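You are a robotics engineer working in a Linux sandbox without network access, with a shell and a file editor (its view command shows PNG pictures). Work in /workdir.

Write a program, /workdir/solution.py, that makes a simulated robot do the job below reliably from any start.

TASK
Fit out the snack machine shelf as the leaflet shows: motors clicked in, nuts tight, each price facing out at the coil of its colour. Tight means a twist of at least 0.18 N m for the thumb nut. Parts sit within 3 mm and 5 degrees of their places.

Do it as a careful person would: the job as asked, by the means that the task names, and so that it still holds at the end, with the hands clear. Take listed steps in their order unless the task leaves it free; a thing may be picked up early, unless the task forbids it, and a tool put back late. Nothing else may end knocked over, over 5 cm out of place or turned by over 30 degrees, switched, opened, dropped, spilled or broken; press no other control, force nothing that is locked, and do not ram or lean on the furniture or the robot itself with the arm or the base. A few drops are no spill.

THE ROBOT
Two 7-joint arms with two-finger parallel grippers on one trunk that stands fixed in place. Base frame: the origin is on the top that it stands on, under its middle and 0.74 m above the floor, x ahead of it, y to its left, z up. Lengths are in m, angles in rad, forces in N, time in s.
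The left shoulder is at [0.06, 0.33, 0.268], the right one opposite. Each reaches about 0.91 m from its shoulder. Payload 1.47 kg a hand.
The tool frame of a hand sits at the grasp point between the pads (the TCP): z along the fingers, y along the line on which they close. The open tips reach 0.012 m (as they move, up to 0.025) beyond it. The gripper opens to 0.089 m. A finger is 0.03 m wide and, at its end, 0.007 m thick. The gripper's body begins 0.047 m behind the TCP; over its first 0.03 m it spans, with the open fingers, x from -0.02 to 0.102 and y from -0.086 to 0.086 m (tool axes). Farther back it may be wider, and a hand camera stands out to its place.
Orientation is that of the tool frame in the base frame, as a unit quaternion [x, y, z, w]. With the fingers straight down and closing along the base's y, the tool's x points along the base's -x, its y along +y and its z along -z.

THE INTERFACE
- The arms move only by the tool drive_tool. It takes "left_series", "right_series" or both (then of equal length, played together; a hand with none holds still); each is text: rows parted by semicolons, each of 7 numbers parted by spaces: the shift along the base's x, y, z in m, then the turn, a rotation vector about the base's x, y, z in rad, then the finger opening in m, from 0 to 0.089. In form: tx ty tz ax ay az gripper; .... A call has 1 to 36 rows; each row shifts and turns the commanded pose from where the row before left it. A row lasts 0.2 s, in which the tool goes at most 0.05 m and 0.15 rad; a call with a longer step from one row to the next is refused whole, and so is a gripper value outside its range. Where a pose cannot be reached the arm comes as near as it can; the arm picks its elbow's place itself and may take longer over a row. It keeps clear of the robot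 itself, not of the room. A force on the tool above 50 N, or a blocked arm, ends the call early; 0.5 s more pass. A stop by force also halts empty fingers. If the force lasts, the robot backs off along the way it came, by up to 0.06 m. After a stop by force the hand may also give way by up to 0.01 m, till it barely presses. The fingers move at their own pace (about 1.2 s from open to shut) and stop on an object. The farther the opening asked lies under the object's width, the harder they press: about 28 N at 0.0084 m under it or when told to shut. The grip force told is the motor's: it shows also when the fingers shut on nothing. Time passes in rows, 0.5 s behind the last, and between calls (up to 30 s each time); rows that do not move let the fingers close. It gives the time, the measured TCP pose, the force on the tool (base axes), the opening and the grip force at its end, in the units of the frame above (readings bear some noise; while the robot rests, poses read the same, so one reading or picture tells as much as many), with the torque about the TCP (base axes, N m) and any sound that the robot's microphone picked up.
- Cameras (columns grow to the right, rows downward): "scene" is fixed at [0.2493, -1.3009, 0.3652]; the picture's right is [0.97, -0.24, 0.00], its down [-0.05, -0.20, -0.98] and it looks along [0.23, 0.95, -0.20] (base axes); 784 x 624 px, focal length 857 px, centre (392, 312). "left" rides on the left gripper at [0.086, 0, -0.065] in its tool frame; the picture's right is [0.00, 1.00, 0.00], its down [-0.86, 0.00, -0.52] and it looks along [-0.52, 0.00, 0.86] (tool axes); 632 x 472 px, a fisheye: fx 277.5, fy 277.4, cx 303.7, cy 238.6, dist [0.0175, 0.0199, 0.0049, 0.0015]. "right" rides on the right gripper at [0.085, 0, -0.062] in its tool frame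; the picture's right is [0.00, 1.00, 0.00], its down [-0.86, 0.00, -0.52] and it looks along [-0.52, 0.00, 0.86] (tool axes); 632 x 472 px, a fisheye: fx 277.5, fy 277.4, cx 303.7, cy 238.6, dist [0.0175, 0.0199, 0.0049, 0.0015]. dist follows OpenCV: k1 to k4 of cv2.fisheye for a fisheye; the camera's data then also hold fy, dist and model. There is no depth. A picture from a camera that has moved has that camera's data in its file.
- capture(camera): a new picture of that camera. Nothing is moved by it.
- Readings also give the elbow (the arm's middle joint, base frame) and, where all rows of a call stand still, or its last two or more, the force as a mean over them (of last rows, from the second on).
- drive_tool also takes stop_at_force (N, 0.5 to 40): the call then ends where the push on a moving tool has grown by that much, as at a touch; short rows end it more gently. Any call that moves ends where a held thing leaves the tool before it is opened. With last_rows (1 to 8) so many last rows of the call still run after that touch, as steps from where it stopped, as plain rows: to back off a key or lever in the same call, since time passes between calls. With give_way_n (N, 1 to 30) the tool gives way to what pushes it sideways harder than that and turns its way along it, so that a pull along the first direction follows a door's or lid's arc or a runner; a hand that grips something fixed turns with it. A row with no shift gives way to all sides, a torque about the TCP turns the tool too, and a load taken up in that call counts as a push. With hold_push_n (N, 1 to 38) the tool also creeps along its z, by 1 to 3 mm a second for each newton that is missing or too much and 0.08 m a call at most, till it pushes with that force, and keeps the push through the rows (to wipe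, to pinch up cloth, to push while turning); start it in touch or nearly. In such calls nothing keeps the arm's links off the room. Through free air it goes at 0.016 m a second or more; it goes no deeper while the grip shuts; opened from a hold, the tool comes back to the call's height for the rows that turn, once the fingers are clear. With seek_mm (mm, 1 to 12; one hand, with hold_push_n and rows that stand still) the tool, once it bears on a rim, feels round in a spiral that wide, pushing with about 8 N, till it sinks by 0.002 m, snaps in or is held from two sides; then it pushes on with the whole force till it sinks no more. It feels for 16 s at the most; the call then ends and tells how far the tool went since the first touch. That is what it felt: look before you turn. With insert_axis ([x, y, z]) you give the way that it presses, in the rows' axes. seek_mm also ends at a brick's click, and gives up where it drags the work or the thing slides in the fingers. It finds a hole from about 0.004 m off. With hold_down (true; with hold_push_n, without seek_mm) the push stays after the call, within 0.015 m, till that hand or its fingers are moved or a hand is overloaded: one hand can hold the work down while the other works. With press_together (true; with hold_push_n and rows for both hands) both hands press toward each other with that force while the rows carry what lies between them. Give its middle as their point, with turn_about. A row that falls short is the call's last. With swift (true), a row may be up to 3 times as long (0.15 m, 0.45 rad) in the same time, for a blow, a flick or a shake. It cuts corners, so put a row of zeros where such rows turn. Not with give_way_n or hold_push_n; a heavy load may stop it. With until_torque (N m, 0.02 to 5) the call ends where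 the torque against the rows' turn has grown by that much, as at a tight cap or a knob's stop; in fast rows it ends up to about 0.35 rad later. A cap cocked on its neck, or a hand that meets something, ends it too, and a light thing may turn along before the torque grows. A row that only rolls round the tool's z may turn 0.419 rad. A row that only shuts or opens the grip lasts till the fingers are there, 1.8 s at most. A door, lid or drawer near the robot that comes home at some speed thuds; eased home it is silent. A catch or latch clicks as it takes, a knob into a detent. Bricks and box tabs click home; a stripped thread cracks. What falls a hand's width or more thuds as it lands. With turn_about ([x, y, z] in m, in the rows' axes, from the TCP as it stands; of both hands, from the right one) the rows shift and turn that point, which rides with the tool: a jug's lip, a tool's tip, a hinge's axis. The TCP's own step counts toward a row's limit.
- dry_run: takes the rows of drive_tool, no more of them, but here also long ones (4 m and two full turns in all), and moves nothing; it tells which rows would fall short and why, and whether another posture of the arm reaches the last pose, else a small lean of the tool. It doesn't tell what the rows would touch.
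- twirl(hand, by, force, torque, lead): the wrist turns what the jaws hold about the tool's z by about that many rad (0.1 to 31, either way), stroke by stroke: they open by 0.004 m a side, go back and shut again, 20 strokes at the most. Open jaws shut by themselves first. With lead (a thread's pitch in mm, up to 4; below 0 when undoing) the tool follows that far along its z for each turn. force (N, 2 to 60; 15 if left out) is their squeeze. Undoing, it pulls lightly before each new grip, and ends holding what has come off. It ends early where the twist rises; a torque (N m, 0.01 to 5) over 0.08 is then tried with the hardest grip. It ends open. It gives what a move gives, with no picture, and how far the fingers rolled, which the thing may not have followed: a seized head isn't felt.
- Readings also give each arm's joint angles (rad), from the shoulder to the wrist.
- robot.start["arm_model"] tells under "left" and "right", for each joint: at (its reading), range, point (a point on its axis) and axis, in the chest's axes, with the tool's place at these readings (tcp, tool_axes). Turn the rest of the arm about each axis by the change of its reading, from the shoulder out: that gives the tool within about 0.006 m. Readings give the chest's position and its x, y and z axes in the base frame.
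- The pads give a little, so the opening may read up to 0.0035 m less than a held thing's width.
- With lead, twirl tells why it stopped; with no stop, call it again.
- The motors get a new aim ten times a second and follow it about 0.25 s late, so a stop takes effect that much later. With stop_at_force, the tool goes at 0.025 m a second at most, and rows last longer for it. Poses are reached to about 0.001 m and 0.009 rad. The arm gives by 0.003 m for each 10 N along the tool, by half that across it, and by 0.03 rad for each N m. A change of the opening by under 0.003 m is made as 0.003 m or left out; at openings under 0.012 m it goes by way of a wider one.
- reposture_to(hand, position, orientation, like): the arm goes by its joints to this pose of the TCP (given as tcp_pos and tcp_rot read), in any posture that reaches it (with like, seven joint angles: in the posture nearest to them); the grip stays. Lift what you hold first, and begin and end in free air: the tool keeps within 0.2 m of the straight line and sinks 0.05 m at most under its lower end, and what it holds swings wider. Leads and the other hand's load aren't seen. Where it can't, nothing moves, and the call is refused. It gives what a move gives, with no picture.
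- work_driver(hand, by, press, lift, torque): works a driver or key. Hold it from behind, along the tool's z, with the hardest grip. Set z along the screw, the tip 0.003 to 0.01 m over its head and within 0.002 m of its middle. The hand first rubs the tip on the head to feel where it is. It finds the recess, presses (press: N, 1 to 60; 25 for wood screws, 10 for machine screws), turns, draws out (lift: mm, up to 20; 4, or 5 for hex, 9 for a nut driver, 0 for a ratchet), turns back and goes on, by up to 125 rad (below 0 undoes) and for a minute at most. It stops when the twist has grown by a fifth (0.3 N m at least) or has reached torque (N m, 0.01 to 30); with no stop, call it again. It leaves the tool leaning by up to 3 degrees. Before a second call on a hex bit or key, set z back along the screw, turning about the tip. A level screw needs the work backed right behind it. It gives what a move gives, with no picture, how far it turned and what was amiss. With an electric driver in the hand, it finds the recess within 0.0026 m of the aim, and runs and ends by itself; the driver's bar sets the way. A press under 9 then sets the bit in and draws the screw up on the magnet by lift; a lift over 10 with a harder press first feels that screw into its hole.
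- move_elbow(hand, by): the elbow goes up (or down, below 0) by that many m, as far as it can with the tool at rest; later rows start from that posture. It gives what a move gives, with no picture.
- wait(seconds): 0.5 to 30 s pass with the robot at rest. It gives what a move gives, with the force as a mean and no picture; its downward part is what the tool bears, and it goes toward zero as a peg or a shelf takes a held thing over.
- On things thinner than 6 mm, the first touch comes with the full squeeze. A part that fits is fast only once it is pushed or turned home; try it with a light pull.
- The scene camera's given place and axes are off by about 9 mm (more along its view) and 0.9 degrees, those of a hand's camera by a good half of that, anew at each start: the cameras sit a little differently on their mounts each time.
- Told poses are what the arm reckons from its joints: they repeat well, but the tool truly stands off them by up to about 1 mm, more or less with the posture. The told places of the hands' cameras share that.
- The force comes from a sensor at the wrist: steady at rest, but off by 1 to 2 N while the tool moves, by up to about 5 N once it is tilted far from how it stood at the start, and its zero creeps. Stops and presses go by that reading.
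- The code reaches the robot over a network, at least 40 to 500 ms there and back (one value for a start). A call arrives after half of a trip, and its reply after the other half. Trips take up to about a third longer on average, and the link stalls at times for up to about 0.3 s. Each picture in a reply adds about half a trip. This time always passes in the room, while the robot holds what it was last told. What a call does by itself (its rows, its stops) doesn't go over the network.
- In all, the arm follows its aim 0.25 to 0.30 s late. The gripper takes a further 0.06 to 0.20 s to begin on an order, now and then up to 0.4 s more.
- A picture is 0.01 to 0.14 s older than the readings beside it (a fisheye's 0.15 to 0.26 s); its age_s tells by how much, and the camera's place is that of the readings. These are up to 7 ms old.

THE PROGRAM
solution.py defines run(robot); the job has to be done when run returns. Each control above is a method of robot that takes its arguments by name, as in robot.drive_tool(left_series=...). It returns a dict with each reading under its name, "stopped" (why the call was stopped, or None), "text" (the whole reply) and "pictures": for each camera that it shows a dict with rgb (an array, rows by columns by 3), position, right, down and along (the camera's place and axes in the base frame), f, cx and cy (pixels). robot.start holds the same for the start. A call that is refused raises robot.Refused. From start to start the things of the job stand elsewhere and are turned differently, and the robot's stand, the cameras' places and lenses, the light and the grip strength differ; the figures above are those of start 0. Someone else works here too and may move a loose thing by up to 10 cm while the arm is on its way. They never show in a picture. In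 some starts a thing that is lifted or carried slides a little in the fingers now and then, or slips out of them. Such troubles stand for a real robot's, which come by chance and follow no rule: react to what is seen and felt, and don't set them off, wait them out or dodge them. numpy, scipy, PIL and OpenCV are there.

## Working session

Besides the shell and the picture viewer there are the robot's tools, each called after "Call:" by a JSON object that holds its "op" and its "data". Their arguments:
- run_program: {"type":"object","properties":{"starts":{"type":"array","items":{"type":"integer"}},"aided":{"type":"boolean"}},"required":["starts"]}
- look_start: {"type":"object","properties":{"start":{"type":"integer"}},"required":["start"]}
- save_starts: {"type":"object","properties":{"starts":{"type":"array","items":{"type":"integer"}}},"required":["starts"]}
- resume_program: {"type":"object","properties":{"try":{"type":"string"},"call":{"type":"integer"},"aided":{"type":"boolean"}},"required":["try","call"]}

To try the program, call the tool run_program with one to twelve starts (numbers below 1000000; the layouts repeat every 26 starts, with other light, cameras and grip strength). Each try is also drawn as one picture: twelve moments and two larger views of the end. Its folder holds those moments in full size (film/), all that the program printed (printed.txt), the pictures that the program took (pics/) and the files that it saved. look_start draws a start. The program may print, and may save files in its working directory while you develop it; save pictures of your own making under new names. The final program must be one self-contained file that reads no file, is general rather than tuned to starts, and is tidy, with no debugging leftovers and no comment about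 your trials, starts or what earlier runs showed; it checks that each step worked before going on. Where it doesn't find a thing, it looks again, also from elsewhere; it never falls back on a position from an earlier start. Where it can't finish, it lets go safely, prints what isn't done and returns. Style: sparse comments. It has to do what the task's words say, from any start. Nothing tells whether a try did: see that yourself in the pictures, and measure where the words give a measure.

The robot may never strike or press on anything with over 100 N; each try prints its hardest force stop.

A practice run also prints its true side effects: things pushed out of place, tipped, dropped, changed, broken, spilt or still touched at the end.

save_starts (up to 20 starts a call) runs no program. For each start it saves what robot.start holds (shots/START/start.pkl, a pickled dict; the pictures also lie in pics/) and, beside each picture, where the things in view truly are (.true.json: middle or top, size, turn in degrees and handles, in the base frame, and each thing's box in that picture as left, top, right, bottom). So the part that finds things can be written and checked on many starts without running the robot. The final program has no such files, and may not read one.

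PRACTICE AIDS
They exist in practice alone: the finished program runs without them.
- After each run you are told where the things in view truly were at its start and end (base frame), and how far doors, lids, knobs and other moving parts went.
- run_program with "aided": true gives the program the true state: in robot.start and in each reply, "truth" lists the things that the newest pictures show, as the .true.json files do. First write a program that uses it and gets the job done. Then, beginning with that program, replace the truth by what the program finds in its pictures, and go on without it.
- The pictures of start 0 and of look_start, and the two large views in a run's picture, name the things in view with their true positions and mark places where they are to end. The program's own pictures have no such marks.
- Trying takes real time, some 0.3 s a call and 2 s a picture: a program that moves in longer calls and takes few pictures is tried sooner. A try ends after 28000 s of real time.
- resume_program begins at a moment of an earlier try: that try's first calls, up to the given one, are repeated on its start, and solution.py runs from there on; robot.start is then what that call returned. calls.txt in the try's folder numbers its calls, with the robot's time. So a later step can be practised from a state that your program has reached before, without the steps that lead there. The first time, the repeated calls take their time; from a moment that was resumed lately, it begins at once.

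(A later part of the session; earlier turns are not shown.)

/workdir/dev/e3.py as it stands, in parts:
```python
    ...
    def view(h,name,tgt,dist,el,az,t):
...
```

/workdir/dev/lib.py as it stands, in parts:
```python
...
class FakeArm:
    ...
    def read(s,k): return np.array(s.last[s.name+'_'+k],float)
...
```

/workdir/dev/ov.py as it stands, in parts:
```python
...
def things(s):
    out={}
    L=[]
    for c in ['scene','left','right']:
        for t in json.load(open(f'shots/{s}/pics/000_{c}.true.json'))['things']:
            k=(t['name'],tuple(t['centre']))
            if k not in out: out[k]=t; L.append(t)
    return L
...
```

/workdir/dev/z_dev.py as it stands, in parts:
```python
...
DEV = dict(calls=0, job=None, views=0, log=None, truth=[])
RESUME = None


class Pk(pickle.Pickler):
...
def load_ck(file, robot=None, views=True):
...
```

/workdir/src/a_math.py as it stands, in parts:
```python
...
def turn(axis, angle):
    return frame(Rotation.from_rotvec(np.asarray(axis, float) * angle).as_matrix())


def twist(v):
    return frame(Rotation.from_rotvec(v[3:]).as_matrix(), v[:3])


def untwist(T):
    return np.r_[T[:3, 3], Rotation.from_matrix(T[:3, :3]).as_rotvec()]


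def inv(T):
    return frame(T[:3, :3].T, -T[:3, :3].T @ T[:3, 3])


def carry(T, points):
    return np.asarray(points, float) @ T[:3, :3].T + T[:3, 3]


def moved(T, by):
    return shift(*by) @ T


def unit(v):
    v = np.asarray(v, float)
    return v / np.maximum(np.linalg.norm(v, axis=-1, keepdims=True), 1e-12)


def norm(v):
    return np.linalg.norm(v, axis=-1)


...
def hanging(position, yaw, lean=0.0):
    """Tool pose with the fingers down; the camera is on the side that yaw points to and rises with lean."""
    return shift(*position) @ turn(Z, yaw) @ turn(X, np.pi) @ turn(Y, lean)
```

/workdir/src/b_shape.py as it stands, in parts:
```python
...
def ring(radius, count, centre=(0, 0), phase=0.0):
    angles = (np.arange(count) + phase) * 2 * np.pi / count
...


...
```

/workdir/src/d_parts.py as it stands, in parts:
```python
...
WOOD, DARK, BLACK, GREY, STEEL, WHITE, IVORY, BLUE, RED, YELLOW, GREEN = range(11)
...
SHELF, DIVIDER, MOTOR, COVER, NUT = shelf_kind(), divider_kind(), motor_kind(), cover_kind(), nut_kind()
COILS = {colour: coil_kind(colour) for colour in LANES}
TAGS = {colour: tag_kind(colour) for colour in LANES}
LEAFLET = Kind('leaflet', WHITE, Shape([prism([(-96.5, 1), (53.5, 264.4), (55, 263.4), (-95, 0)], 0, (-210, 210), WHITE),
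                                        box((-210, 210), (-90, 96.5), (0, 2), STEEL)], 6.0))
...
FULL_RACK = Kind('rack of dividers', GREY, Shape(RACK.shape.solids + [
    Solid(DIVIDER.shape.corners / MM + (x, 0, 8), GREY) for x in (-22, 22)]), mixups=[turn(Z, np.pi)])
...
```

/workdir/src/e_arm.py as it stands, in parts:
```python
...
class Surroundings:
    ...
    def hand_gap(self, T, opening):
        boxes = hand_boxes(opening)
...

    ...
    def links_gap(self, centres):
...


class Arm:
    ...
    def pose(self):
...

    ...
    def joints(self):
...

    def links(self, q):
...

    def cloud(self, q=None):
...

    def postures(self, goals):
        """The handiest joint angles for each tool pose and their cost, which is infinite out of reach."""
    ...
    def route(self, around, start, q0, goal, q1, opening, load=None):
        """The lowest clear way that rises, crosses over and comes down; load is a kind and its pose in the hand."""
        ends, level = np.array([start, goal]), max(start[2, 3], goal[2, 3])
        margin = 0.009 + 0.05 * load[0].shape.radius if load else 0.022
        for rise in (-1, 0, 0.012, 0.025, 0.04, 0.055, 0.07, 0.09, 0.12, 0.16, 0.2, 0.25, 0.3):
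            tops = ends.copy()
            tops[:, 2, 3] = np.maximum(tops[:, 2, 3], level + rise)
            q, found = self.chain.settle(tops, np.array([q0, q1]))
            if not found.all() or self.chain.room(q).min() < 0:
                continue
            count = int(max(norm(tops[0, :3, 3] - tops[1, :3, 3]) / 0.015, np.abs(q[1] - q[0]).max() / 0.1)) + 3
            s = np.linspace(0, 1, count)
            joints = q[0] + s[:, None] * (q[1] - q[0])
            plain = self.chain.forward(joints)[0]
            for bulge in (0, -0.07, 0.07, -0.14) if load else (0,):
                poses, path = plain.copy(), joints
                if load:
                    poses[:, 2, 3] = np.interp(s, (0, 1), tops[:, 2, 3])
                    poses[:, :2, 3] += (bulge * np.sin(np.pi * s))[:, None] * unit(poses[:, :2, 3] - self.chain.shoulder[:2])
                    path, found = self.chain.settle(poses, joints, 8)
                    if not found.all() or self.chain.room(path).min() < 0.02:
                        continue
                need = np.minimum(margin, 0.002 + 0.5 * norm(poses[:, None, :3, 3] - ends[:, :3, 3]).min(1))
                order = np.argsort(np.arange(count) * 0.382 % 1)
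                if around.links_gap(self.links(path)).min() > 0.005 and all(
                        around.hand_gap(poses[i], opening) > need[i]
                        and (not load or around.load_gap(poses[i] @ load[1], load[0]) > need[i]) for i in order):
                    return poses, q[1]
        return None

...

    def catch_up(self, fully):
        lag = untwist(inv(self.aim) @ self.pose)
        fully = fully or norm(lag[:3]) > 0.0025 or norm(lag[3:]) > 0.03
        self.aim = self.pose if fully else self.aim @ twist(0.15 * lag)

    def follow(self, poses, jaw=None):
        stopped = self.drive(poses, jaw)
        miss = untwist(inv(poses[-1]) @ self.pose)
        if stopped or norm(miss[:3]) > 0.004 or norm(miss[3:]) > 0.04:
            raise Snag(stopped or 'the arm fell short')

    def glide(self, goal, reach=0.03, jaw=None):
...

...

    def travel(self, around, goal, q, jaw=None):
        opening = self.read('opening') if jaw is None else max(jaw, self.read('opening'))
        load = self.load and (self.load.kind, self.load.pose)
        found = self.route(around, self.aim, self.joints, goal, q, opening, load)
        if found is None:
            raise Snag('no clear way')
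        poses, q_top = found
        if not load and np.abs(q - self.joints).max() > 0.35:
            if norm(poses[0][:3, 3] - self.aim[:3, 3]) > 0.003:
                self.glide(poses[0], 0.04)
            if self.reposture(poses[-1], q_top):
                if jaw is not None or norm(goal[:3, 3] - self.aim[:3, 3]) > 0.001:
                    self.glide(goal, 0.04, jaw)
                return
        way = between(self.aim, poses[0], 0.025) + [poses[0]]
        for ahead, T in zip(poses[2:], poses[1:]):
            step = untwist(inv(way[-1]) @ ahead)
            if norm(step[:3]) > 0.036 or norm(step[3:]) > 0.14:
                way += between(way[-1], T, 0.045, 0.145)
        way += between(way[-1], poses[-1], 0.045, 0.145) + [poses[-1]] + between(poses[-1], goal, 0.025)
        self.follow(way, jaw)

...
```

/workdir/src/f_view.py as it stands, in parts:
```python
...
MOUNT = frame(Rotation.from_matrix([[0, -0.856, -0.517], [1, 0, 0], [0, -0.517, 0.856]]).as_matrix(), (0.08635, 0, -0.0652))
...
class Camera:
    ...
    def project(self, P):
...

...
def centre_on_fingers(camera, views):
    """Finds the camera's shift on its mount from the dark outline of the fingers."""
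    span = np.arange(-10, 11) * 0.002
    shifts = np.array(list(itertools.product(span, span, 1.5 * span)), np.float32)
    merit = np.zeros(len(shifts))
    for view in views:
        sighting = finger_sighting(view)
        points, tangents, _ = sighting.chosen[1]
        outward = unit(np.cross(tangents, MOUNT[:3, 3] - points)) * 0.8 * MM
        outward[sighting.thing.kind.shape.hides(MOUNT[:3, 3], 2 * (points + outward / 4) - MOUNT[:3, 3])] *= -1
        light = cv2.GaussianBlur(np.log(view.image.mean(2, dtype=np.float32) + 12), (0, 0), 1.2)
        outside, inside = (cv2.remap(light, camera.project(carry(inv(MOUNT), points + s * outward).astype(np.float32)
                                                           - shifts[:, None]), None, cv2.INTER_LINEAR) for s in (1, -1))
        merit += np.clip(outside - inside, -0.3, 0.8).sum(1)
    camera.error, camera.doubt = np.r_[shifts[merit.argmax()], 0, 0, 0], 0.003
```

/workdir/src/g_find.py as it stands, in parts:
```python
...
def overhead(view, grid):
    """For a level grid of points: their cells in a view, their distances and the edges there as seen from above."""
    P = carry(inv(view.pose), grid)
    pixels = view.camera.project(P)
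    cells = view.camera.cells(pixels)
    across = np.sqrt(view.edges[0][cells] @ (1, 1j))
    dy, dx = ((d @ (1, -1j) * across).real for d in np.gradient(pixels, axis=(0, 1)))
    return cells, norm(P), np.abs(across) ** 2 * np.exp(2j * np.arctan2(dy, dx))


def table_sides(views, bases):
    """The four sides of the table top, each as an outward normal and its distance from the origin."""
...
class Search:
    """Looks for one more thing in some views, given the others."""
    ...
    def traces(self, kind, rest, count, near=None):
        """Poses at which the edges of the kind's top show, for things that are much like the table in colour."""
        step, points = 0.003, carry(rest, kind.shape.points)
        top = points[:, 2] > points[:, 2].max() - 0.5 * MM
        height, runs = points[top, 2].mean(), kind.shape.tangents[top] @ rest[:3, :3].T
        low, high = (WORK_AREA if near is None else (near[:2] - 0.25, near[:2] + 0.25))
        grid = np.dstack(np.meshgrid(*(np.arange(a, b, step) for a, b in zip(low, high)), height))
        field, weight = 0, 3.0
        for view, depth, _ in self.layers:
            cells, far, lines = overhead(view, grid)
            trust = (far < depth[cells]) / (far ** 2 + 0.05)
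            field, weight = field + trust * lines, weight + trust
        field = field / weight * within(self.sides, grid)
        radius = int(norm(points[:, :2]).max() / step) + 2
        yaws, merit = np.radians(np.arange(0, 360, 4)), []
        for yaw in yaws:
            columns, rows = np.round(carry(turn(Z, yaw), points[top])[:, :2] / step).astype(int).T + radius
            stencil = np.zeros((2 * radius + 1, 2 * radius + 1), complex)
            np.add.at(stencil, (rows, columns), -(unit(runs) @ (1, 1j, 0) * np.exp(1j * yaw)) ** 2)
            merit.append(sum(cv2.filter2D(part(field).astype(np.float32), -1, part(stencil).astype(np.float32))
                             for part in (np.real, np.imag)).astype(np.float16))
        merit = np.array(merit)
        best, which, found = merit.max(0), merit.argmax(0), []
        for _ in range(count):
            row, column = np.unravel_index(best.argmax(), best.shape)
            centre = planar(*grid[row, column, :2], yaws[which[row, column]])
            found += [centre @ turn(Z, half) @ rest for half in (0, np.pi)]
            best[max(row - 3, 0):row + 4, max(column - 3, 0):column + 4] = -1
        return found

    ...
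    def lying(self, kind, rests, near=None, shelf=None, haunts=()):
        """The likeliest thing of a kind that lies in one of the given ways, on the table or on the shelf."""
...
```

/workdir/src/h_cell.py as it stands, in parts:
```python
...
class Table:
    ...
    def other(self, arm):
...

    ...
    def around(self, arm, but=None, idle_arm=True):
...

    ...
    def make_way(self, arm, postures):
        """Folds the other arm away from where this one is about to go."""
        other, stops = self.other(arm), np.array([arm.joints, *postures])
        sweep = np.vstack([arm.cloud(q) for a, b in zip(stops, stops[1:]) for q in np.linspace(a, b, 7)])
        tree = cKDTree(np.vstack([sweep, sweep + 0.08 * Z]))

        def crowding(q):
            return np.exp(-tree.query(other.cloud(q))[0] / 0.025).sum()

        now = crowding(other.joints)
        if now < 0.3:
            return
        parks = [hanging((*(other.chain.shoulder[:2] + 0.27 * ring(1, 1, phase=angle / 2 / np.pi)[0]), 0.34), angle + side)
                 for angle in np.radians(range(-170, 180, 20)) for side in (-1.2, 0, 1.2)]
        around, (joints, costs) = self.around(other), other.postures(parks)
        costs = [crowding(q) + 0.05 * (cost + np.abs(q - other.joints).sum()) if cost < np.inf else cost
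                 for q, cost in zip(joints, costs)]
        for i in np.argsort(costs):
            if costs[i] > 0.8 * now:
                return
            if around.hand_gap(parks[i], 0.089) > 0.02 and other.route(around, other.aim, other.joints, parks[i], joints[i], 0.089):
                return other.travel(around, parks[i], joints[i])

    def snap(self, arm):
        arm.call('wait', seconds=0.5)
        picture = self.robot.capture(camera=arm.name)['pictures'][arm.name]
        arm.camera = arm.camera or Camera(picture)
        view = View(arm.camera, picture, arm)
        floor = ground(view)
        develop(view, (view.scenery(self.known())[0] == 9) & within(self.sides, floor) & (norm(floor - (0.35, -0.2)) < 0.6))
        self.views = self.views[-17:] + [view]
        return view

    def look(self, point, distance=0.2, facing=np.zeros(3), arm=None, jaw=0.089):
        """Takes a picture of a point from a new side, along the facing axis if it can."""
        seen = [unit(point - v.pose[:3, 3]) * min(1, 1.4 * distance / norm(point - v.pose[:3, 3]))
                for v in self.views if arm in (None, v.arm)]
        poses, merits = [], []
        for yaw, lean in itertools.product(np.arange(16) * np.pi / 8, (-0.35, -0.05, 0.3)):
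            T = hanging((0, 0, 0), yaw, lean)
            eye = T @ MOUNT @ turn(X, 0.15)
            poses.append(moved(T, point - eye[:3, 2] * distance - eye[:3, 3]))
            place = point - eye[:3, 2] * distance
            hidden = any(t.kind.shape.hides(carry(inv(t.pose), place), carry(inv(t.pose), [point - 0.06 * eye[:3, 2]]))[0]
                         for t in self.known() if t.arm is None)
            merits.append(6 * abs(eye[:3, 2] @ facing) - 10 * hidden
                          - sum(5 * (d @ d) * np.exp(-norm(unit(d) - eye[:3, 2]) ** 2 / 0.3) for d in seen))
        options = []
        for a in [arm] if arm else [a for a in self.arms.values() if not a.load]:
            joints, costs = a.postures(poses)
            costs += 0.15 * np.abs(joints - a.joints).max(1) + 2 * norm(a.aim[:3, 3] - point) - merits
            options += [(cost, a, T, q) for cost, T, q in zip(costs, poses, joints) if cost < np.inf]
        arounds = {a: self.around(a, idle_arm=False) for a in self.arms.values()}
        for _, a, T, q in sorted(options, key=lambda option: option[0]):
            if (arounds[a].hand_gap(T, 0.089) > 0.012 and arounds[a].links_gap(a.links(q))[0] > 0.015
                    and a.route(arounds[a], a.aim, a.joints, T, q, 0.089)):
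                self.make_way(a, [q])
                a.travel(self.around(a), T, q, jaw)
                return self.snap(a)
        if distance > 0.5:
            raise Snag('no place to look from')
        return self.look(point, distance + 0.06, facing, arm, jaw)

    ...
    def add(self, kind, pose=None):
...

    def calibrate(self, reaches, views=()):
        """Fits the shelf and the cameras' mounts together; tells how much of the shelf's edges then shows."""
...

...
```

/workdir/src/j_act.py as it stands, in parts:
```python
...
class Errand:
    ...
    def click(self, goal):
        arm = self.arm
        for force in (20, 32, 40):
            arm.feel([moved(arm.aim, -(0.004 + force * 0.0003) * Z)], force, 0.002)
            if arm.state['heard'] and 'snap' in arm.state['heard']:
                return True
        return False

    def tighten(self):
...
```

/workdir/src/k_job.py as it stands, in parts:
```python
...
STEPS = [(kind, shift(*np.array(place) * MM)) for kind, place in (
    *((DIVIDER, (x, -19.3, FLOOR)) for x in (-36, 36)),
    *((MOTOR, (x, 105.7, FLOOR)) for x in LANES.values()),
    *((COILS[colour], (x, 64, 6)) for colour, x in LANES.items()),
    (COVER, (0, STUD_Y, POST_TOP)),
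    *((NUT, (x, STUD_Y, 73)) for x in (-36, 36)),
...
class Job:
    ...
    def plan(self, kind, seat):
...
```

```bash
cd /workdir; grep -v "  \. " runs/016_start20/log.txt | grep -v "snap" | cut -c1-200; echo; grep -v "  \. " runs/016_start0/log.txt | grep -v snap | cut -c1-200 | head -34
```

```text
33 t48 c6 calibrate 0.73 ERR [0.0, -0.0, -1.0] yaw0 tilt 0/0 [[-5.6, 6.7, 2.9, 3.0, 5.0, 8.1], [0.7, -4.3, 1.5, 2.2, 0.4, -6.9]]
33 t48 c7 search leaflet m4509 l4509 e0.54 c0.53 x4930  ERR [0.0, 1.0, -1.0] yaw0 tilt 0/0
59 t95 c9 calibrate 0.73 ERR [0.0, -0.0, -1.0] yaw-0 tilt 0/0 [[-5.6, 6.5, 2.5, 1.3, 4.9, 8.3], [0.7, -4.7, 1.7, 1.3, 0.3, -6.9]]
59 t95 c12 search red coil m3198 l833 e0.74 c0.85 x4970  ERR [0.0, -0.0, -1.0] yaw0 tilt 0/0
59 t95 c16 search yellow coil m3401 l946 e0.74 c0.80 x6589  ERR [1.0, -0.0, -1.0] yaw0 tilt 0/0
59 t95 c20 search green coil m6618 l1202 e0.73 c0.82 x12060  ERR [0.0, -0.0, -1.0] yaw-0 tilt 0/0
59 t95 c22 search motor m3845 l1568 e0.70 c0.76 x3642  ERR [-1.0, -0.0, -1.0] yaw0 tilt 90/90
59 t95 c24 search motor m3259 l900 e0.72 c0.67 x3077  ERR [-0.0, -0.0, -1.0] yaw-0 tilt 90/90
59 t95 c26 search motor m2794 l1416 e0.71 c0.62 x3352  ERR [-0.0, -0.0, -0.0] yaw-0 tilt 0/0
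59 t95 c27 search red price tag m456 l26 e0.62 c0.42 x793  ERR [-0.0, -0.0, -0.0] yaw-0 tilt 0/0
63 t119 c29 search red price tag m731 l272 e0.62 c0.45 x1056  ERR [-0.0, -0.0, -0.0] yaw-0 tilt 0/0
63 t119 c30 search yellow price tag m762 l23 e0.68 c0.59 x865  ERR [-0.0, -0.0, -0.0] yaw-0 tilt 0/0
68 t129 c32 search yellow price tag m1019 l26 e0.67 c0.57 x1018  ERR [-0.0, -0.0, -0.0] yaw-0 tilt 0/0
72 t136 c34 search yellow price tag m1189 l111 e0.68 c0.53 x1249  ERR [-0.0, 0.0, -0.0] yaw-0 tilt 0/0
72 t136 c36 search green price tag m1415 l320 e0.65 c0.57 x1547  ERR [-1.0, -0.0, 0.0] yaw-0 tilt 0/0
72 t136 c38 search cover m6550 l6550 e0.81 c0.79 x4819  ERR [1.0, 0.0, -0.0] yaw-180 tilt 0/0
72 t136 c39 search thumb nut m864 l415 e0.78 c0.54 x729  ERR [-0.0, 0.0, -0.0] yaw-157 tilt 0/0
72 t136 c40 search thumb nut m578 l238 e0.73 c0.49 x583  ERR [0.0, -0.0, -0.0] yaw-71 tilt 0/0
72 t136 c45 search rack of dividers m5118 l560 e0.71 c0.46 x6336  ERR [0.0, -0.0, 21.0] yaw-0 tilt 0/0
72 t136 c45 ATTEMPT 0 divider
72 t136 c47 PLAN divider final pick left g0 c0.1 gape24 back85 put left g0 c1.7 gape24 back85 lift38
76 t156 c47 refit True divider [-0.0, -0.0, 0.4] [-2.4  0.1  0. ] ERR [-1.0, -1.0, 0.0] yaw0 tilt 0/0
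84 t175 c47 gauge_load [0.0, -0.0, 0.0] r[0.0, -0.0, -0.0]
84 t175 c47 gauge_shelf [-0.3, -0.6, 0.0] r[-0.0, -0.0, 0.0] view [0.1, 0.0, 0.4] r[0.0, 0.0, -0.0]
87 t182 c47 lower short 0.0 off [-0.0, -0.5, 0.4] r[0.0, 0.0, -0.1]
92 t189 c47 gauge_shelf [-0.1, -0.2, 0.0] r[-0.0, -0.0, -0.0] view [0.0, 0.0, 0.2] r[0.0, 0.0, -0.0]
92 t189 c47 ATTEMPT 1 divider
92 t189 c49 PLAN divider final pick left g0 c0.1 gape24 back85 put left g0 c2.1 gape24 back85 lift38
96 t195 c49 refit True divider [0.0, -0.0, 0.0] [ 0.   0.5 -0. ] ERR [1.0, 0.0, -0.0] yaw-0 tilt 0/0
104 t216 c50 gauge_load [0.0, -0.0, 0.0] r[0.0, -0.0, -0.0]
104 t216 c50 gauge_shelf [-0.0, -0.2, 0.0] r[-0.0, -0.0, -0.0] view [0.0, -0.0, 0.2] r[0.0, 0.0, 0.0]
107 t223 c50 lower short -0.1 off [0.7, 0.6, 0.1] r[-0.1, -0.3, 0.1]
112 t230 c50 gauge_shelf [0.1, 0.2, -0.0] r[-0.0, 0.0, -0.0] view [-0.0, -0.0, -0.0] r[-0.0, 0.0, -0.0]
112 t230 c50 ATTEMPT 2 motor
112 t230 c50 PLAN motor final pick left g1 c1.4 gape44 back85 put left g1 c3.9 gape44 back85 lift38
117 t238 c51 refit True motor [-0.0, -0.0, 0.0] [-0.3 -0.1 -0. ] ERR [-1.0, -0.0, -0.0] yaw-0 tilt 0/0
125 t257 c51 gauge_load [-0.3, -0.0, -0.1] r[-0.0, 0.2, -0.0]
125 t257 c51 gauge_shelf [-0.0, 0.7, -0.0] r[0.0, -0.0, 0.1] view [0.0, 0.1, -0.0] r[-0.0, -0.0, 0.0]
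128 t264 c51 lower short 1.8 off [0.8, 0.1, 1.8] r[-0.3, -0.3, 0.1]
132 t272 c52 SNAG in let_go the arm fell short
132 t272 c52 ATTEMPT 2 motor
132 t272 c52 PLAN motor final pick right g1 c1.4 gape44 back85 put right g1 c2.7 gape44 back85 lift38
137 t282 c52 refit True motor [-0.0, 0.0, 0.0] [0.7 0.7 0. ] ERR [-1.0, -0.0, -2.0] yaw0 tilt 1/0
145 t299 c53 gauge_load [-0.0, 0.0, -0.0] r[0.0, 0.0, 0.0]
145 t299 c53 gauge_shelf [-0.5, -0.7, 0.0] r[-0.0, -0.0, -0.6] view [-0.0, 0.0, -0.0] r[-0.0, -0.0, 0.0]
148 t306 c53 lower short -2.7 off [0.7, -0.5, -2.7] r[-0.1, -0.0, -0.1]
154 t315 c53 gauge_load [0.1, 0.0, -0.0] r[0.0, -0.1, 0.0]
154 t315 c53 gauge_shelf [6.8, -5.6, -0.0] r[-0.0, -0.0, -2.6] view [-0.0, -0.0, -0.0] r[-0.0, -0.0, -0.0]
157 t321 c53 lower short -2.4 off [-0.1, -0.1, -2.4] r[-0.0, -0.0, 0.1]
163 t331 c53 gauge_load [0.1, 0.0, 0.0] r[0.0, -0.0, 0.0]
163 t331 c53 gauge_shelf [2.3, -26.9, 0.0] r[0.0, 0.0, 0.1] view [0.0, -0.0, 0.0] r[0.0, -0.0, -0.0]
166 t337 c53 lower short -3.1 off [-0.2, -0.1, -3.1] r[-0.2, 0.3, -0.0]
172 t346 c53 gauge_load [0.0, 0.0, 0.0] r[0.0, 0.0, 0.0]
172 t346 c53 gauge_shelf [0.8, 0.2, -0.0] r[0.0, 0.0, 0.7] view [-0.0, 0.0, 0.0] r[0.0, -0.0, 0.0]
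175 t353 c53 lower short -3.3 off [0.3, -0.4, -3.3] r[-0.3, -0.3, 0.4]
179 t361 c53 SNAG in insert it does not go in
179 t361 c53 SNAG in recover still holding
179 t361 c53 END done 2 MB 343

33 t41 c6 calibrate 0.70 ERR [0.0, -0.0, -1.0] yaw-0 tilt 0/0 [[-1.8, -5.0, -1.2, 3.9, 0.6, 7.3], [0.4, 3.4, -12.1, 1.2, 0.1, 4.0]]
33 t41 c7 search leaflet m6385 l6385 e0.62 c0.51 x6063  ERR [1.0, 1.0, -1.0] yaw0 tilt 0/0
63 t101 c17 calibrate 0.72 ERR [1.0, -0.0, -1.0] yaw-0 tilt 0/0 [[-1.8, -5.4, -1.0, 4.4, 0.1, 7.0], [0.4, 3.4, -12.9, 2.0, 0.8, 4.6]]
63 t101 c21 search red coil m2939 l1120 e0.73 c0.66 x5313  ERR [0.0, 0.0, -1.0] yaw-0 tilt 0/0
63 t101 c24 search yellow coil m2782 l818 e0.73 c0.64 x5302  ERR [1.0, 1.0, -1.0] yaw-0 tilt 0/0
63 t101 c28 search green coil m6272 l1094 e0.69 c0.72 x12724  ERR [1.0, 0.0, -1.0] yaw-0 tilt 0/0
63 t101 c30 search motor m3351 l811 e0.60 c0.74 x3206  ERR [-0.0, 1.0, -1.0] yaw0 tilt 90/90
63 t101 c32 search motor m2986 l1545 e0.68 c0.62 x3355  ERR [0.0, -0.0, -0.0] yaw-0 tilt 0/0
63 t101 c34 search motor m1482 l330 e0.70 c0.73 x1646  ERR [1.0, 0.0, -1.0] yaw-0 tilt 90/90
63 t101 c35 search red price tag m917 l224 e0.74 c0.44 x1176  ERR [0.0, -1.0, -0.0] yaw0 tilt 0/0
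63 t101 c37 search yellow price tag m860 l30 e0.56 c0.53 x1282  ERR [-0.0, -0.0, -0.0] yaw-0 tilt 0/0
67 t127 c38 search yellow price tag m1092 l283 e0.57 c0.49 x1536  ERR [-1.0, -1.0, -0.0] yaw-0 tilt 0/0
67 t127 c40 search green price tag m1087 l253 e0.69 c0.49 x1310  ERR [-0.0, -0.0, -0.0] yaw-0 tilt 0/0
67 t127 c42 search cover m4928 l4928 e0.78 c0.77 x4319  ERR [-0.0, -1.0, -1.0] yaw179 tilt 0/0
67 t127 c42 search thumb nut m824 l152 e0.71 c0.50 x954  ERR [0.0, -0.0, -0.0] yaw28 tilt 0/0
67 t127 c43 search thumb nut m628 l121 e0.78 c0.49 x720  ERR [-0.0, -1.0, -0.0] yaw162 tilt 0/0
67 t127 c48 search rack of dividers m5085 l505 e0.73 c0.36 x6722  [170.4, 244.7, -0.0] r[0.0, 0.0, -58.0]
67 t127 c48 ATTEMPT 0 divider
67 t127 c50 PLAN divider final pick right g0 c0.1 gape24 back85 put right g0 c1.8 gape24 back85 lift38
67 t127 c52 SNAG in size_up no clear way
67 t127 c52 ATTEMPT 0 divider
67 t127 c53 PLAN divider final pick right g0 c0.1 gape24 back85 put right g0 c1.8 gape24 back85 lift38
67 t127 c55 SNAG in size_up no clear way
67 t127 c55 ATTEMPT 0 divider
67 t127 c57 PLAN divider final pick right g0 c0.1 gape24 back85 put right g0 c1.8 gape24 back85 lift38
67 t127 c59 SNAG in size_up no clear way
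67 t127 c59 ATTEMPT 0 divider
67 t127 c60 PLAN divider final pick right g0 c0.1 gape24 back85 put right g0 c1.8 gape24 back85 lift38
67 t127 c63 SNAG in size_up no clear way
67 t127 c63 ATTEMPT 0 divider
67 t127 c64 PLAN divider final pick right g0 c0.1 gape24 back85 put right g0 c1.8 gape24 back85 lift38
67 t127 c66 SNAG in size_up no clear way
67 t127 c66 ATTEMPT 0 divider
67 t127 c68 PLAN divider final pick right g0 c0.1 gape24 back85 put right g0 c1.8 gape24 back85 lift38
```

View /workdir/runs/016_start20/film.png

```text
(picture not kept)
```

```bash
cd /workdir; awk '$1>=120 && $1<=147' runs/016_start20/log.txt | cut -c1-220; grep -n "" runs/016_start0/log.txt | sed -n '/ATTEMPT 0/,+8p' | head -12 | cut -c1-200;  grep " \. " runs/016_start0/log.txt | tail -3
```

```text
120 t244 c51   . drive l 13r {'stop_at_force': 5} [264.8, -292.4, 69.9] F [0.1, 0.1, 0.1] op 43.9   
121 t247 c51   . drive l 1r  [264.7, -292.3, 70.4] F [0.2, 0.0, 0.1] op 24.1   
122 t249 c51   . drive l 3r  [264.6, -292.7, 83.1] F [0.0, 0.0, -1.0] op 24.1   
123 t250 c51   . drive l 22r  [474.7, -28.3, 114.3] F [-0.1, 0.1, -1.1] op 24.1   
125 t257 c51 snap left
125 t257 c51 gauge_load [-0.3, -0.0, -0.1] r[-0.0, 0.2, -0.0]
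125 t257 c51 gauge_shelf [-0.0, 0.7, -0.0] r[0.0, -0.0, 0.1] view [0.0, 0.1, -0.0] r[-0.0, -0.0, 0.0]
126 t257 c51   . drive l 1r  [475.5, -28.2, 114.3] F [0.0, 0.0, -1.0] op 24.1   
127 t259 c51   . drive l 6r {'stop_at_force': 5} [475.3, -28.0, 93.7] F [0.0, -0.1, -0.8] op 24.1   
128 t261 c51   . drive l 11r {'stop_at_force': 5} [476.0, -28.5, 77.9] F [-0.1, 0.2, 0.8] op 24.1  stopped in row 11 (left hand): the force on the tool changed by as much as was asked; the commanded pose now l 
128 t264 c51 lower short 1.8 off [0.8, 0.1, 1.8] r[-0.3, -0.3, 0.1]
129 t264 c51   . drive l 5r {'stop_at_force': 20} [476.5, -28.7, 77.4] F [-3.5, 3.4, 15.0] op 24.1   
130 t266 c51   . drive l 7r {'stop_at_force': 32} [475.6, -28.8, 74.7] F [-15.7, 12.6, 37.2] op 24.1 snap  
131 t268 c52   . drive l 1r  [475.4, -28.6, 74.6] F [0.0, 0.0, 0.4] op 44.5   
132 t270 c52   . drive l 7r  [475.7, -26.6, 139.5] F [0.1, -0.1, -0.1] op 44.5   
132 t272 c52 SNAG in let_go the arm fell short
132 t272 c52 ATTEMPT 2 motor
132 t272 c52 PLAN motor final pick right g1 c1.4 gape44 back85 put right g1 c2.7 gape44 back85 lift38
133 t272 c52   . repos l 1r  [325.9, 283.3, 339.9] F [0.2, 0.0, 0.2] op 44.5   
134 t275 c52   . repos r 1r  [476.5, -28.7, 158.8] F [-0.5, -0.2, 0.7] op 88.8   
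135 t279 c52   . drive r 1r  [476.4, -27.8, 159.9] F [-0.6, 0.0, 0.5] op 50.1   
137 t282 c52 snap right
137 t282 c52 refit True motor [-0.0, 0.0, 0.0] [0.7 0.7 0. ] ERR [-1.0, -0.0, -2.0] yaw0 tilt 1/0
138 t282 c52   . drive r 1r  [476.4, -27.9, 159.7] F [-0.6, 0.0, 0.5] op 43.9   
139 t284 c52   . drive r 16r {'stop_at_force': 5} [476.7, -26.9, 98.1] F [-0.6, 0.2, 0.9] op 43.9   
140 t288 c52   . drive r 12r {'stop_at_force': 5} [476.9, -27.6, 74.4] F [-0.5, 0.0, 0.7] op 43.9   
141 t292 c52   . drive r 1r  [476.4, -27.3, 74.9] F [-2.4, 0.8, 2.8] op 24.1   
142 t293 c52   . drive r 3r  [476.5, -28.4, 86.3] F [-0.5, 0.1, -0.3] op 24.1 pop  
143 t294 c52   . drive r 11r  [476.4, -27.3, 113.4] F [-0.9, 0.4, -0.3] op 24.1   
145 t299 c53 snap right
145 t299 c53 gauge_load [-0.0, 0.0, -0.0] r[0.0, 0.0, 0.0]
145 t299 c53 gauge_shelf [-0.5, -0.7, 0.0] r[-0.0, -0.0, -0.6] view [-0.0, 0.0, -0.0] r[-0.0, -0.0, 0.0]
146 t299 c53   . drive r 1r  [476.4, -27.5, 113.5] F [-0.5, 0.0, -0.7] op 24.1   
147 t300 c53   . drive r 6r {'stop_at_force': 5} [476.6, -27.1, 93.9] F [-0.4, 0.0, -0.5] op 24.1   
70:67 t127 c48 ATTEMPT 0 divider
71:67 t127 c50 PLAN divider final pick right g0 c0.1 gape24 back85 put right g0 c1.8 gape24 back85 lift38
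72:67 t127 c52 SNAG in size_up no clear way
73:67 t127 c52 ATTEMPT 0 divider
74:67 t127 c53 PLAN divider final pick right g0 c0.1 gape24 back85 put right g0 c1.8 gape24 back85 lift38
75:67 t127 c55 SNAG in size_up no clear way
76:67 t127 c55 ATTEMPT 0 divider
77:67 t127 c57 PLAN divider final pick right g0 c0.1 gape24 back85 put right g0 c1.8 gape24 back85 lift38
78:67 t127 c59 SNAG in size_up no clear way
79:67 t127 c59 ATTEMPT 0 divider
80:67 t127 c60 PLAN divider final pick right g0 c0.1 gape24 back85 put right g0 c1.8 gape24 back85 lift38
81:67 t127 c63 SNAG in size_up no clear way
61 t98 c16   . drive l 1r  [370.7, -198.0, 137.9] F [1.5, -0.3, -0.3] op 13.5   
64 t101 c37   . repos r 1r  [395.8, -477.4, 109.9] F [-0.4, 0.3, 0.0] op 13.5   
65 t124 c37   . drive r 1r  [395.4, -478.4, 110.0] F [-0.1, -0.1, -0.3] op 88.8   
```

```bash
cd /workdir; awk '$1>=148 && $1<=162' runs/016_start20/log.txt | grep " \. " | cut -c1-170; grep "  \. " runs/016_start20/log.txt | awk '$1>=74 && $1<=91' | cut -c1-150
```

```text
148 t302 c53   . drive r 11r {'stop_at_force': 5} [475.2, -28.6, 73.6] F [-0.5, 0.2, -0.6] op 24.1   
149 t306 c53   . drive r 5r {'stop_at_force': 20} [476.8, -27.4, 70.0] F [-2.9, -2.3, 10.6] op 24.1   
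150 t307 c53   . drive r 7r {'stop_at_force': 32} [479.3, -26.6, 69.4] F [-8.6, -7.5, 32.7] op 24.1   
151 t310 c53   . drive r 8r {'stop_at_force': 40} [481.7, -24.1, 69.1] F [-0.9, 0.3, 1.1] op 24.1  stopped in row 7 (right hand): the force on the tool passed its limit a
152 t312 c53   . drive r 5r  [482.0, -24.0, 114.1] F [-0.6, 0.1, -0.5] op 24.1   
155 t315 c53   . drive r 1r  [473.3, -39.7, 113.8] F [0.0, -0.1, -0.3] op 24.1   
156 t316 c53   . drive r 6r {'stop_at_force': 5} [472.9, -39.5, 93.3] F [-0.7, 0.2, -0.6] op 24.1   
157 t318 c53   . drive r 11r {'stop_at_force': 5} [472.9, -39.3, 73.9] F [-0.6, 0.0, -0.2] op 24.1   
158 t321 c53   . drive r 5r {'stop_at_force': 20} [474.4, -38.5, 69.2] F [-3.1, -1.3, 9.5] op 24.1   
159 t323 c53   . drive r 7r {'stop_at_force': 32} [477.0, -37.4, 69.1] F [-8.9, -6.0, 31.6] op 24.1   
160 t325 c53   . drive r 8r {'stop_at_force': 40} [480.8, -34.4, 69.3] F [-1.1, -0.2, 1.2] op 24.1  stopped in row 8 (right hand): the force on the tool passed its limit 
161 t328 c53   . drive r 5r  [481.1, -34.4, 113.9] F [-0.3, -0.1, -0.3] op 24.1   
74 t153 c47   . drive l 1r  [371.5, 336.0, 150.9] F [-0.1, 0.0, 0.0] op 50.1   
77 t156 c47   . drive l 1r  [371.5, 336.0, 150.8] F [-0.1, 0.0, 0.0] op 24.1   
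78 t158 c47   . drive l 16r {'stop_at_force': 5} [367.9, 335.5, 90.2] F [0.0, 0.0, 0.2] op 24.1   
79 t162 c47   . drive l 13r {'stop_at_force': 5} [368.6, 336.6, 66.4] F [0.2, 0.1, 0.1] op 24.1   
80 t166 c47   . drive l 1r  [368.6, 336.4, 66.3] F [0.1, -0.4, 0.2] op 4.0   
81 t167 c47   . drive l 3r  [368.7, 336.4, 78.3] F [0.1, 0.2, -0.5] op 4.0   
82 t168 c47   . drive l 20r  [350.1, -64.5, 102.4] F [-0.1, 0.0, -0.2] op 4.0   
85 t175 c47   . drive l 1r  [350.3, -64.3, 102.6] F [0.0, 0.0, -0.3] op 4.0   
86 t176 c47   . drive l 3r {'stop_at_force': 8} [350.1, -64.3, 94.4] F [0.0, 0.1, -0.1] op 4.0   
87 t178 c47   . drive l 17r {'stop_at_force': 8} [349.6, -63.9, 64.5] F [-1.3, 0.3, 0.9] op 4.0  stopped in row 17 (left hand): the force on the tool 
88 t182 c47   . drive l 1r  [349.9, -63.8, 64.5] F [0.0, 0.2, 0.4] op 24.1   
89 t184 c47   . drive l 7r  [350.0, -63.6, 149.9] F [-0.2, 0.1, 0.1] op 24.1   
90 t186 c47   . drive l 1r  [350.3, -63.3, 149.5] F [-0.3, 0.1, 0.2] op 50.1   
```

```bash
cd /workdir; cat > dev/ck.py <<'E'
import glob
for f in sorted(glob.glob('/workdir/src/[a-y]_*.py')): exec(compile(open(f).read(),f,'exec'))
exec(compile(open('/workdir/dev/z_dev.py').read(),'z_dev','exec'))
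exec(open('/workdir/dev/lib.py').read().split("np.set_printoptions",1)[1].split('\n',1)[1])
DEV['echo']=True
def ck(run,pat,i=0,views=True):
    f=sorted(glob.glob(f'/workdir/runs/{run}/ck{pat}*.pkl'))[i]; d=load_ck(f,None,views); DEV['truth']=d['truth']; return d['job']
E
cat > dev/mem.py <<'E'
exec(open('/workdir/dev/ck.py').read())
import tracemalloc,resource
print('base',resource.getrusage(0).ru_maxrss//1024)
job=ck('016_start0','*try00'); tb=job.table
print('views',len(tb.views),resource.getrusage(0).ru_maxrss//1024)
tracemalloc.start()
def T(n,f):
    tracemalloc.reset_peak(); b=tracemalloc.get_traced_memory()[0]; t=time.time(); r=f(); print(n,'peak',(tracemalloc.get_traced_memory()[1]-b)>>20,'kept',(tracemalloc.get_traced_memory()[0]-b)>>20,'%.1fs'%(time.time()-t)); return r
a=tb.arms['left']
T('fingers',lambda:centre_on_fingers(a.camera,[v for v in tb.views[:8] if v.arm is a]))
T('sides',lambda:table_sides(tb.views[:8],np.array([(.06,.33),(.06,-.33)])))
T('cal',lambda:tb.calibrate((4,3),tb.views))
s=T('search',lambda:Search(tb.views,tb.things[:5],tb.sides))
for k in (SHELF,LEAFLET,COILS[RED],MOTOR,NUT,TAGS[RED],FULL_RACK): T(k.name,lambda:s.lying(k,k.rests))
T('plan',lambda:job.plan(*STEPS[0]))
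T('plan',lambda:job.plan(*STEPS[8]))
E
OMP_NUM_THREADS=1 python3 dev/mem.py
```

```text
base 110
views 15 156
fingers peak 43 kept 0 0.5s
sides peak 60 kept 0 0.7s
calibrate 0.71 ERR [1.0, -0.0, -1.0] yaw-0 tilt 0/0 [[-1.9, -5.4, -1.0, 4.2, 0.4, 6.8], [0.4, 3.4, -12.7, 1.9, 0.8, 4.3]]
cal peak 43 kept 3 1.1s
search peak 37 kept 28 0.3s
shelf peak 31 kept 0 6.1s
leaflet peak 18 kept 0 2.4s
red coil peak 25 kept 0 4.6s
motor peak 18 kept 0 3.0s
thumb nut peak 15 kept 0 1.5s
red price tag peak 17 kept 0 2.2s
rack of dividers peak 107 kept 0 5.5s
PLAN divider final pick right g0 c0.1 gape24 back85 put right g0 c1.8 gape24 back85 lift38
plan peak 6 kept 0 2.5s
PLAN cover final pick right g13 c2.2 gape56 back85 put right g13 c4.0 gape56 back85 lift22
plan peak 5 kept 0 1.5s
```

```bash
cd /workdir; cat > dev/ed.py <<'E'
def sub(f,a,b):
    f='/workdir/src/'+f if '/' not in f else f
    s=open(f).read(); assert s.count(a)==1,(f,s.count(a),a); open(f,'w').write(s.replace(a,b))
def cut(f,a,z,b):
    """replace from the start of a up to (not including) z"""
    f='/workdir/src/'+f if '/' not in f else f
    s=open(f).read(); assert s.count(a)==1,(f,s.count(a),a); i=s.index(a); j=len(s) if z is None else s.index(z,i+1); open(f,'w').write(s[:i]+b+s[j:])
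E
python3 - <<'E'
exec(open('/workdir/dev/ed.py').read())
cut('g_find.py',"        yaws, merit = np.radians(np.arange(0, 360, 4)), []","        for _ in range(count):","""        best, yaws, found = np.full(field.shape, -np.inf), np.zeros(field.shape), []
        for yaw in np.radians(np.arange(0, 360, 4)):
            columns, rows = np.round(carry(turn(Z, yaw), points[top])[:, :2] / step).astype(int).T + radius
            stencil = np.zeros((2 * radius + 1, 2 * radius + 1), complex)
            np.add.at(stencil, (rows, columns), -(unit(runs) @ (1, 1j, 0) * np.exp(1j * yaw)) ** 2)
            merit = sum(cv2.filter2D(part(field).astype(np.float32), -1, part(stencil).astype(np.float32))
                        for part in (np.real, np.imag))
            yaws[merit > best], best = yaw, np.maximum(merit, best)
""")
sub('g_find.py',"yaws[which[row, column]])","yaws[row, column])")
sub('g_find.py',"""    P = carry(inv(view.pose), grid)
    pixels = view.camera.project(P)
    cells = view.camera.cells(pixels)
    across = np.sqrt(view.edges[0][cells] @ (1, 1j))
    dy, dx = ((d @ (1, -1j) * across).real for d in np.gradient(pixels, axis=(0, 1)))
""","""    P = carry(inv(view.pose), grid).astype(np.float32)
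    pixels = view.camera.project(P)
    cells = view.camera.cells(pixels)
    across = np.sqrt(view.edges[0][cells] @ np.complex64((1, 1j)))
    dy, dx = ((d @ np.complex64((1, -1j)) * across).real for d in np.gradient(pixels, axis=(0, 1)))
""")
sub('f_view.py',"""        outside, inside = (cv2.remap(light, camera.project(carry(inv(MOUNT), points + s * outward).astype(np.float32)
                                                           - shifts[:, None]), None, cv2.INTER_LINEAR) for s in (1, -1))
        merit += np.clip(outside - inside, -0.3, 0.8).sum(1)
""","""        for part in np.array_split(np.arange(len(shifts)), 8):
            outside, inside = (cv2.remap(light, camera.project(carry(inv(MOUNT), points + s * outward).astype(np.float32)
                                                               - shifts[part, None]), None, cv2.INTER_LINEAR) for s in (1, -1))
            merit[part] += np.clip(outside - inside, -0.3, 0.8).sum(1)
""")
cut('e_arm.py',"    def catch_up(self, fully):","    def follow(",'''    def catch_up(self, fully):
        lag = untwist(inv(self.aim) @ self.pose)
        if fully:
            self.aim = self.pose
        elif norm(self.read('wrist_force')) < 5:
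            self.aim = self.aim @ twist(lag * (1 if norm(lag[:3]) > 0.0035 or norm(lag[3:]) > 0.035 else 0.15))

''')
sub('e_arm.py',"""            count = int(max(norm(tops[0, :3, 3] - tops[1, :3, 3]) / 0.015, np.abs(q[1] - q[0]).max() / 0.1)) + 3
""","""            span = norm(tops[0, :3, 3] - tops[1, :3, 3])
            count = int(max(span / 0.012, np.abs(q[1] - q[0]).max() / 0.08)) + 3
""")
sub('e_arm.py',"for bulge in (0, -0.07, 0.07, -0.14) if load else (0,):","for bulge in span * np.array((0, -0.15, 0.15, -0.3) if load else (0,)):")
cut('h_cell.py',"        now = crowding(other.joints)","    def snap(",'''        now = crowding(other.joints)
        if now < 0.3:
            return
        parks = [hanging((*(other.chain.shoulder[:2] + 0.27 * ring(1, 1, phase=angle / 2 / np.pi)[0]), 0.34), angle + side)
                 for angle in np.radians(range(-170, 180, 20)) for side in (-1.2, 0, 1.2)]
        around, (joints, costs) = self.around(other), other.postures(parks)
        costs = [crowding(q) + 0.05 * (cost + np.abs(q - other.joints).sum()) if cost < np.inf else cost
                 for q, cost in zip(joints, costs)]
        for i in np.argsort(costs):
            if costs[i] > now - 0.1:
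                return
            if around.hand_gap(parks[i], 0.089) > 0.02 and other.way(around, parks[i], joints[i], 0.089):
                return other.travel(around, parks[i], joints[i])

''')
sub('h_cell.py',"and a.route(arounds[a], a.aim, a.joints, T, q, 0.089)):","and a.way(arounds[a], T, q, 0.089)):")
cut('e_arm.py',"    def travel(self","        if found is None:",'''    def way(self, around, goal, q, opening):
        return self.route(around, self.aim, self.joints, goal, q, opening, self.load and (self.load.kind, self.load.pose))

    def travel(self, around, goal, q, jaw=None):
        found = None if q is None else self.way(around, goal, q, max(jaw or 0, self.read('opening')))
''')
sub('e_arm.py',"if not load and np.abs(q - self.joints).max() > 0.35:","if not self.load and np.abs(q - self.joints).max() > 0.35:")
sub('j_act.py',"""            if arm.state['heard'] and 'snap' in arm.state['heard']:
                return True
        return False
""","""            heard = arm.state['heard']
            arm.glide(moved(arm.aim, max(arm.pose[2, 3] - arm.aim[2, 3], 0) * Z), 0.004)
            if heard and 'snap' in heard:
                return True
        return False
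""")
sub('j_act.py',"-(0.004 + force * 0.0003) * Z)], force, 0.002)","-force * 0.0006 * Z)], force, 0.002)")
sub('/workdir/dev/z_dev.py',"RESUME = None\n","RESUME = None\ncv2.setNumThreads(1)\n")
E
OMP_NUM_THREADS=1 python3 dev/mem.py | head -13
cat > dev/t4.py <<'E'
exec(open('/workdir/dev/ck.py').read())
job=ck('016_start0','*try00',views=False); tb=job.table
e,f=job.plan(*STEPS[0]); arm=e.arm; other=tb.other(arm)
stops=np.array([arm.joints,e.pick.q,e.put.q]); print(stops)
sweep = np.vstack([arm.cloud(q) for a, b in zip(stops, stops[1:]) for q in np.linspace(a, b, 7)])
tree = cKDTree(np.vstack([sweep, sweep + 0.08 * Z]))
cr=lambda q: np.exp(-tree.query(other.cloud(q))[0] / 0.025).sum()
print(cr(other.joints))
parks = [hanging((*(other.chain.shoulder[:2] + 0.27 * ring(1, 1, phase=angle / 2 / np.pi)[0]), 0.34), angle + side) for angle in np.radians(range(-170, 180, 20)) for side in (-1.2, 0, 1.2)]
around,(J,C)=tb.around(other),other.postures(parks)
for i in range(1,len(parks),3):
    if C[i]<np.inf: print(parks[i][:3,3],'%.1f'%cr(J[i]),'%.3f'%around.hand_gap(parks[i],.089),'%.3f'%around.links_gap(other.links(J[i]))[0],bool(other.way(around,parks[i],J[i],.089)))
print(tb.walls)
E
python3 dev/t4.py
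```

```text
base 111
views 15 156
fingers peak 7 kept 0 0.4s
sides peak 38 kept 0 0.7s
calibrate 0.71 ERR [1.0, -0.0, -1.0] yaw-0 tilt 0/0 [[-1.9, -5.4, -1.0, 4.2, 0.4, 6.8], [0.4, 3.4, -12.7, 1.9, 0.8, 4.3]]
cal peak 43 kept 3 1.1s
search peak 37 kept 28 0.3s
shelf peak 31 kept 0 5.8s
leaflet peak 18 kept 0 2.3s
red coil peak 25 kept 0 4.3s
motor peak 18 kept 0 3.0s
thumb nut peak 15 kept 0 1.5s
red price tag peak 17 kept 0 2.2s
PLAN divider final pick right g0 c0.1 gape24 back85 put right g0 c1.8 gape24 back85 lift38
[[-0.56 -0.18  0.01  2.64  0.56  0.67  1.36]
 [ 1.35  0.53  0.    1.81  0.    0.8   0.8 ]
 [ 0.53 -0.05  0.    2.65  0.    0.54 -0.23]]
279.15497116393317
[-0.21  0.28  0.34] 0.1 -0.132 -0.078 False
[-0.17  0.2   0.34] 1.4 -0.053 0.010 False
[-0.11  0.12  0.34] 0.6 0.029 0.046 False
[-0.03  0.08  0.34] 4.0 0.000 -0.002 False
[0.06 0.06 0.34] 77.0 0.001 -0.037 False
[0.15 0.08 0.34] 181.3 0.030 -0.067 False
[0.23 0.12 0.34] 179.4 0.030 -0.081 False
[0.29 0.2  0.34] 146.5 0.030 -0.076 False
[0.33 0.28 0.34] 23.8 0.030 -0.054 False
[0.33 0.38 0.34] 2.2 -0.006 -0.017 False
[0.29 0.47 0.34] 0.5 -0.055 0.023 False
[0.23 0.54 0.34] 0.6 -0.063 0.015 False
[0.15 0.58 0.34] 2.0 -0.096 -0.034 False
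[0.06 0.6  0.34] 7.3 -0.171 -0.111 False
[-0.03  0.58  0.34] 13.9 -0.240 -0.165 False
[-0.11  0.54  0.34] 16.3 -0.267 -0.189 False
[-0.17  0.47  0.34] 14.1 -0.259 -0.181 False
[-0.21  0.38  0.34] 0.3 -0.210 -0.141 False
[[ 0.71  0.71  0.59]
 [-0.71  0.71  0.3 ]
 [ 0.71 -0.71  1.1 ]]
```

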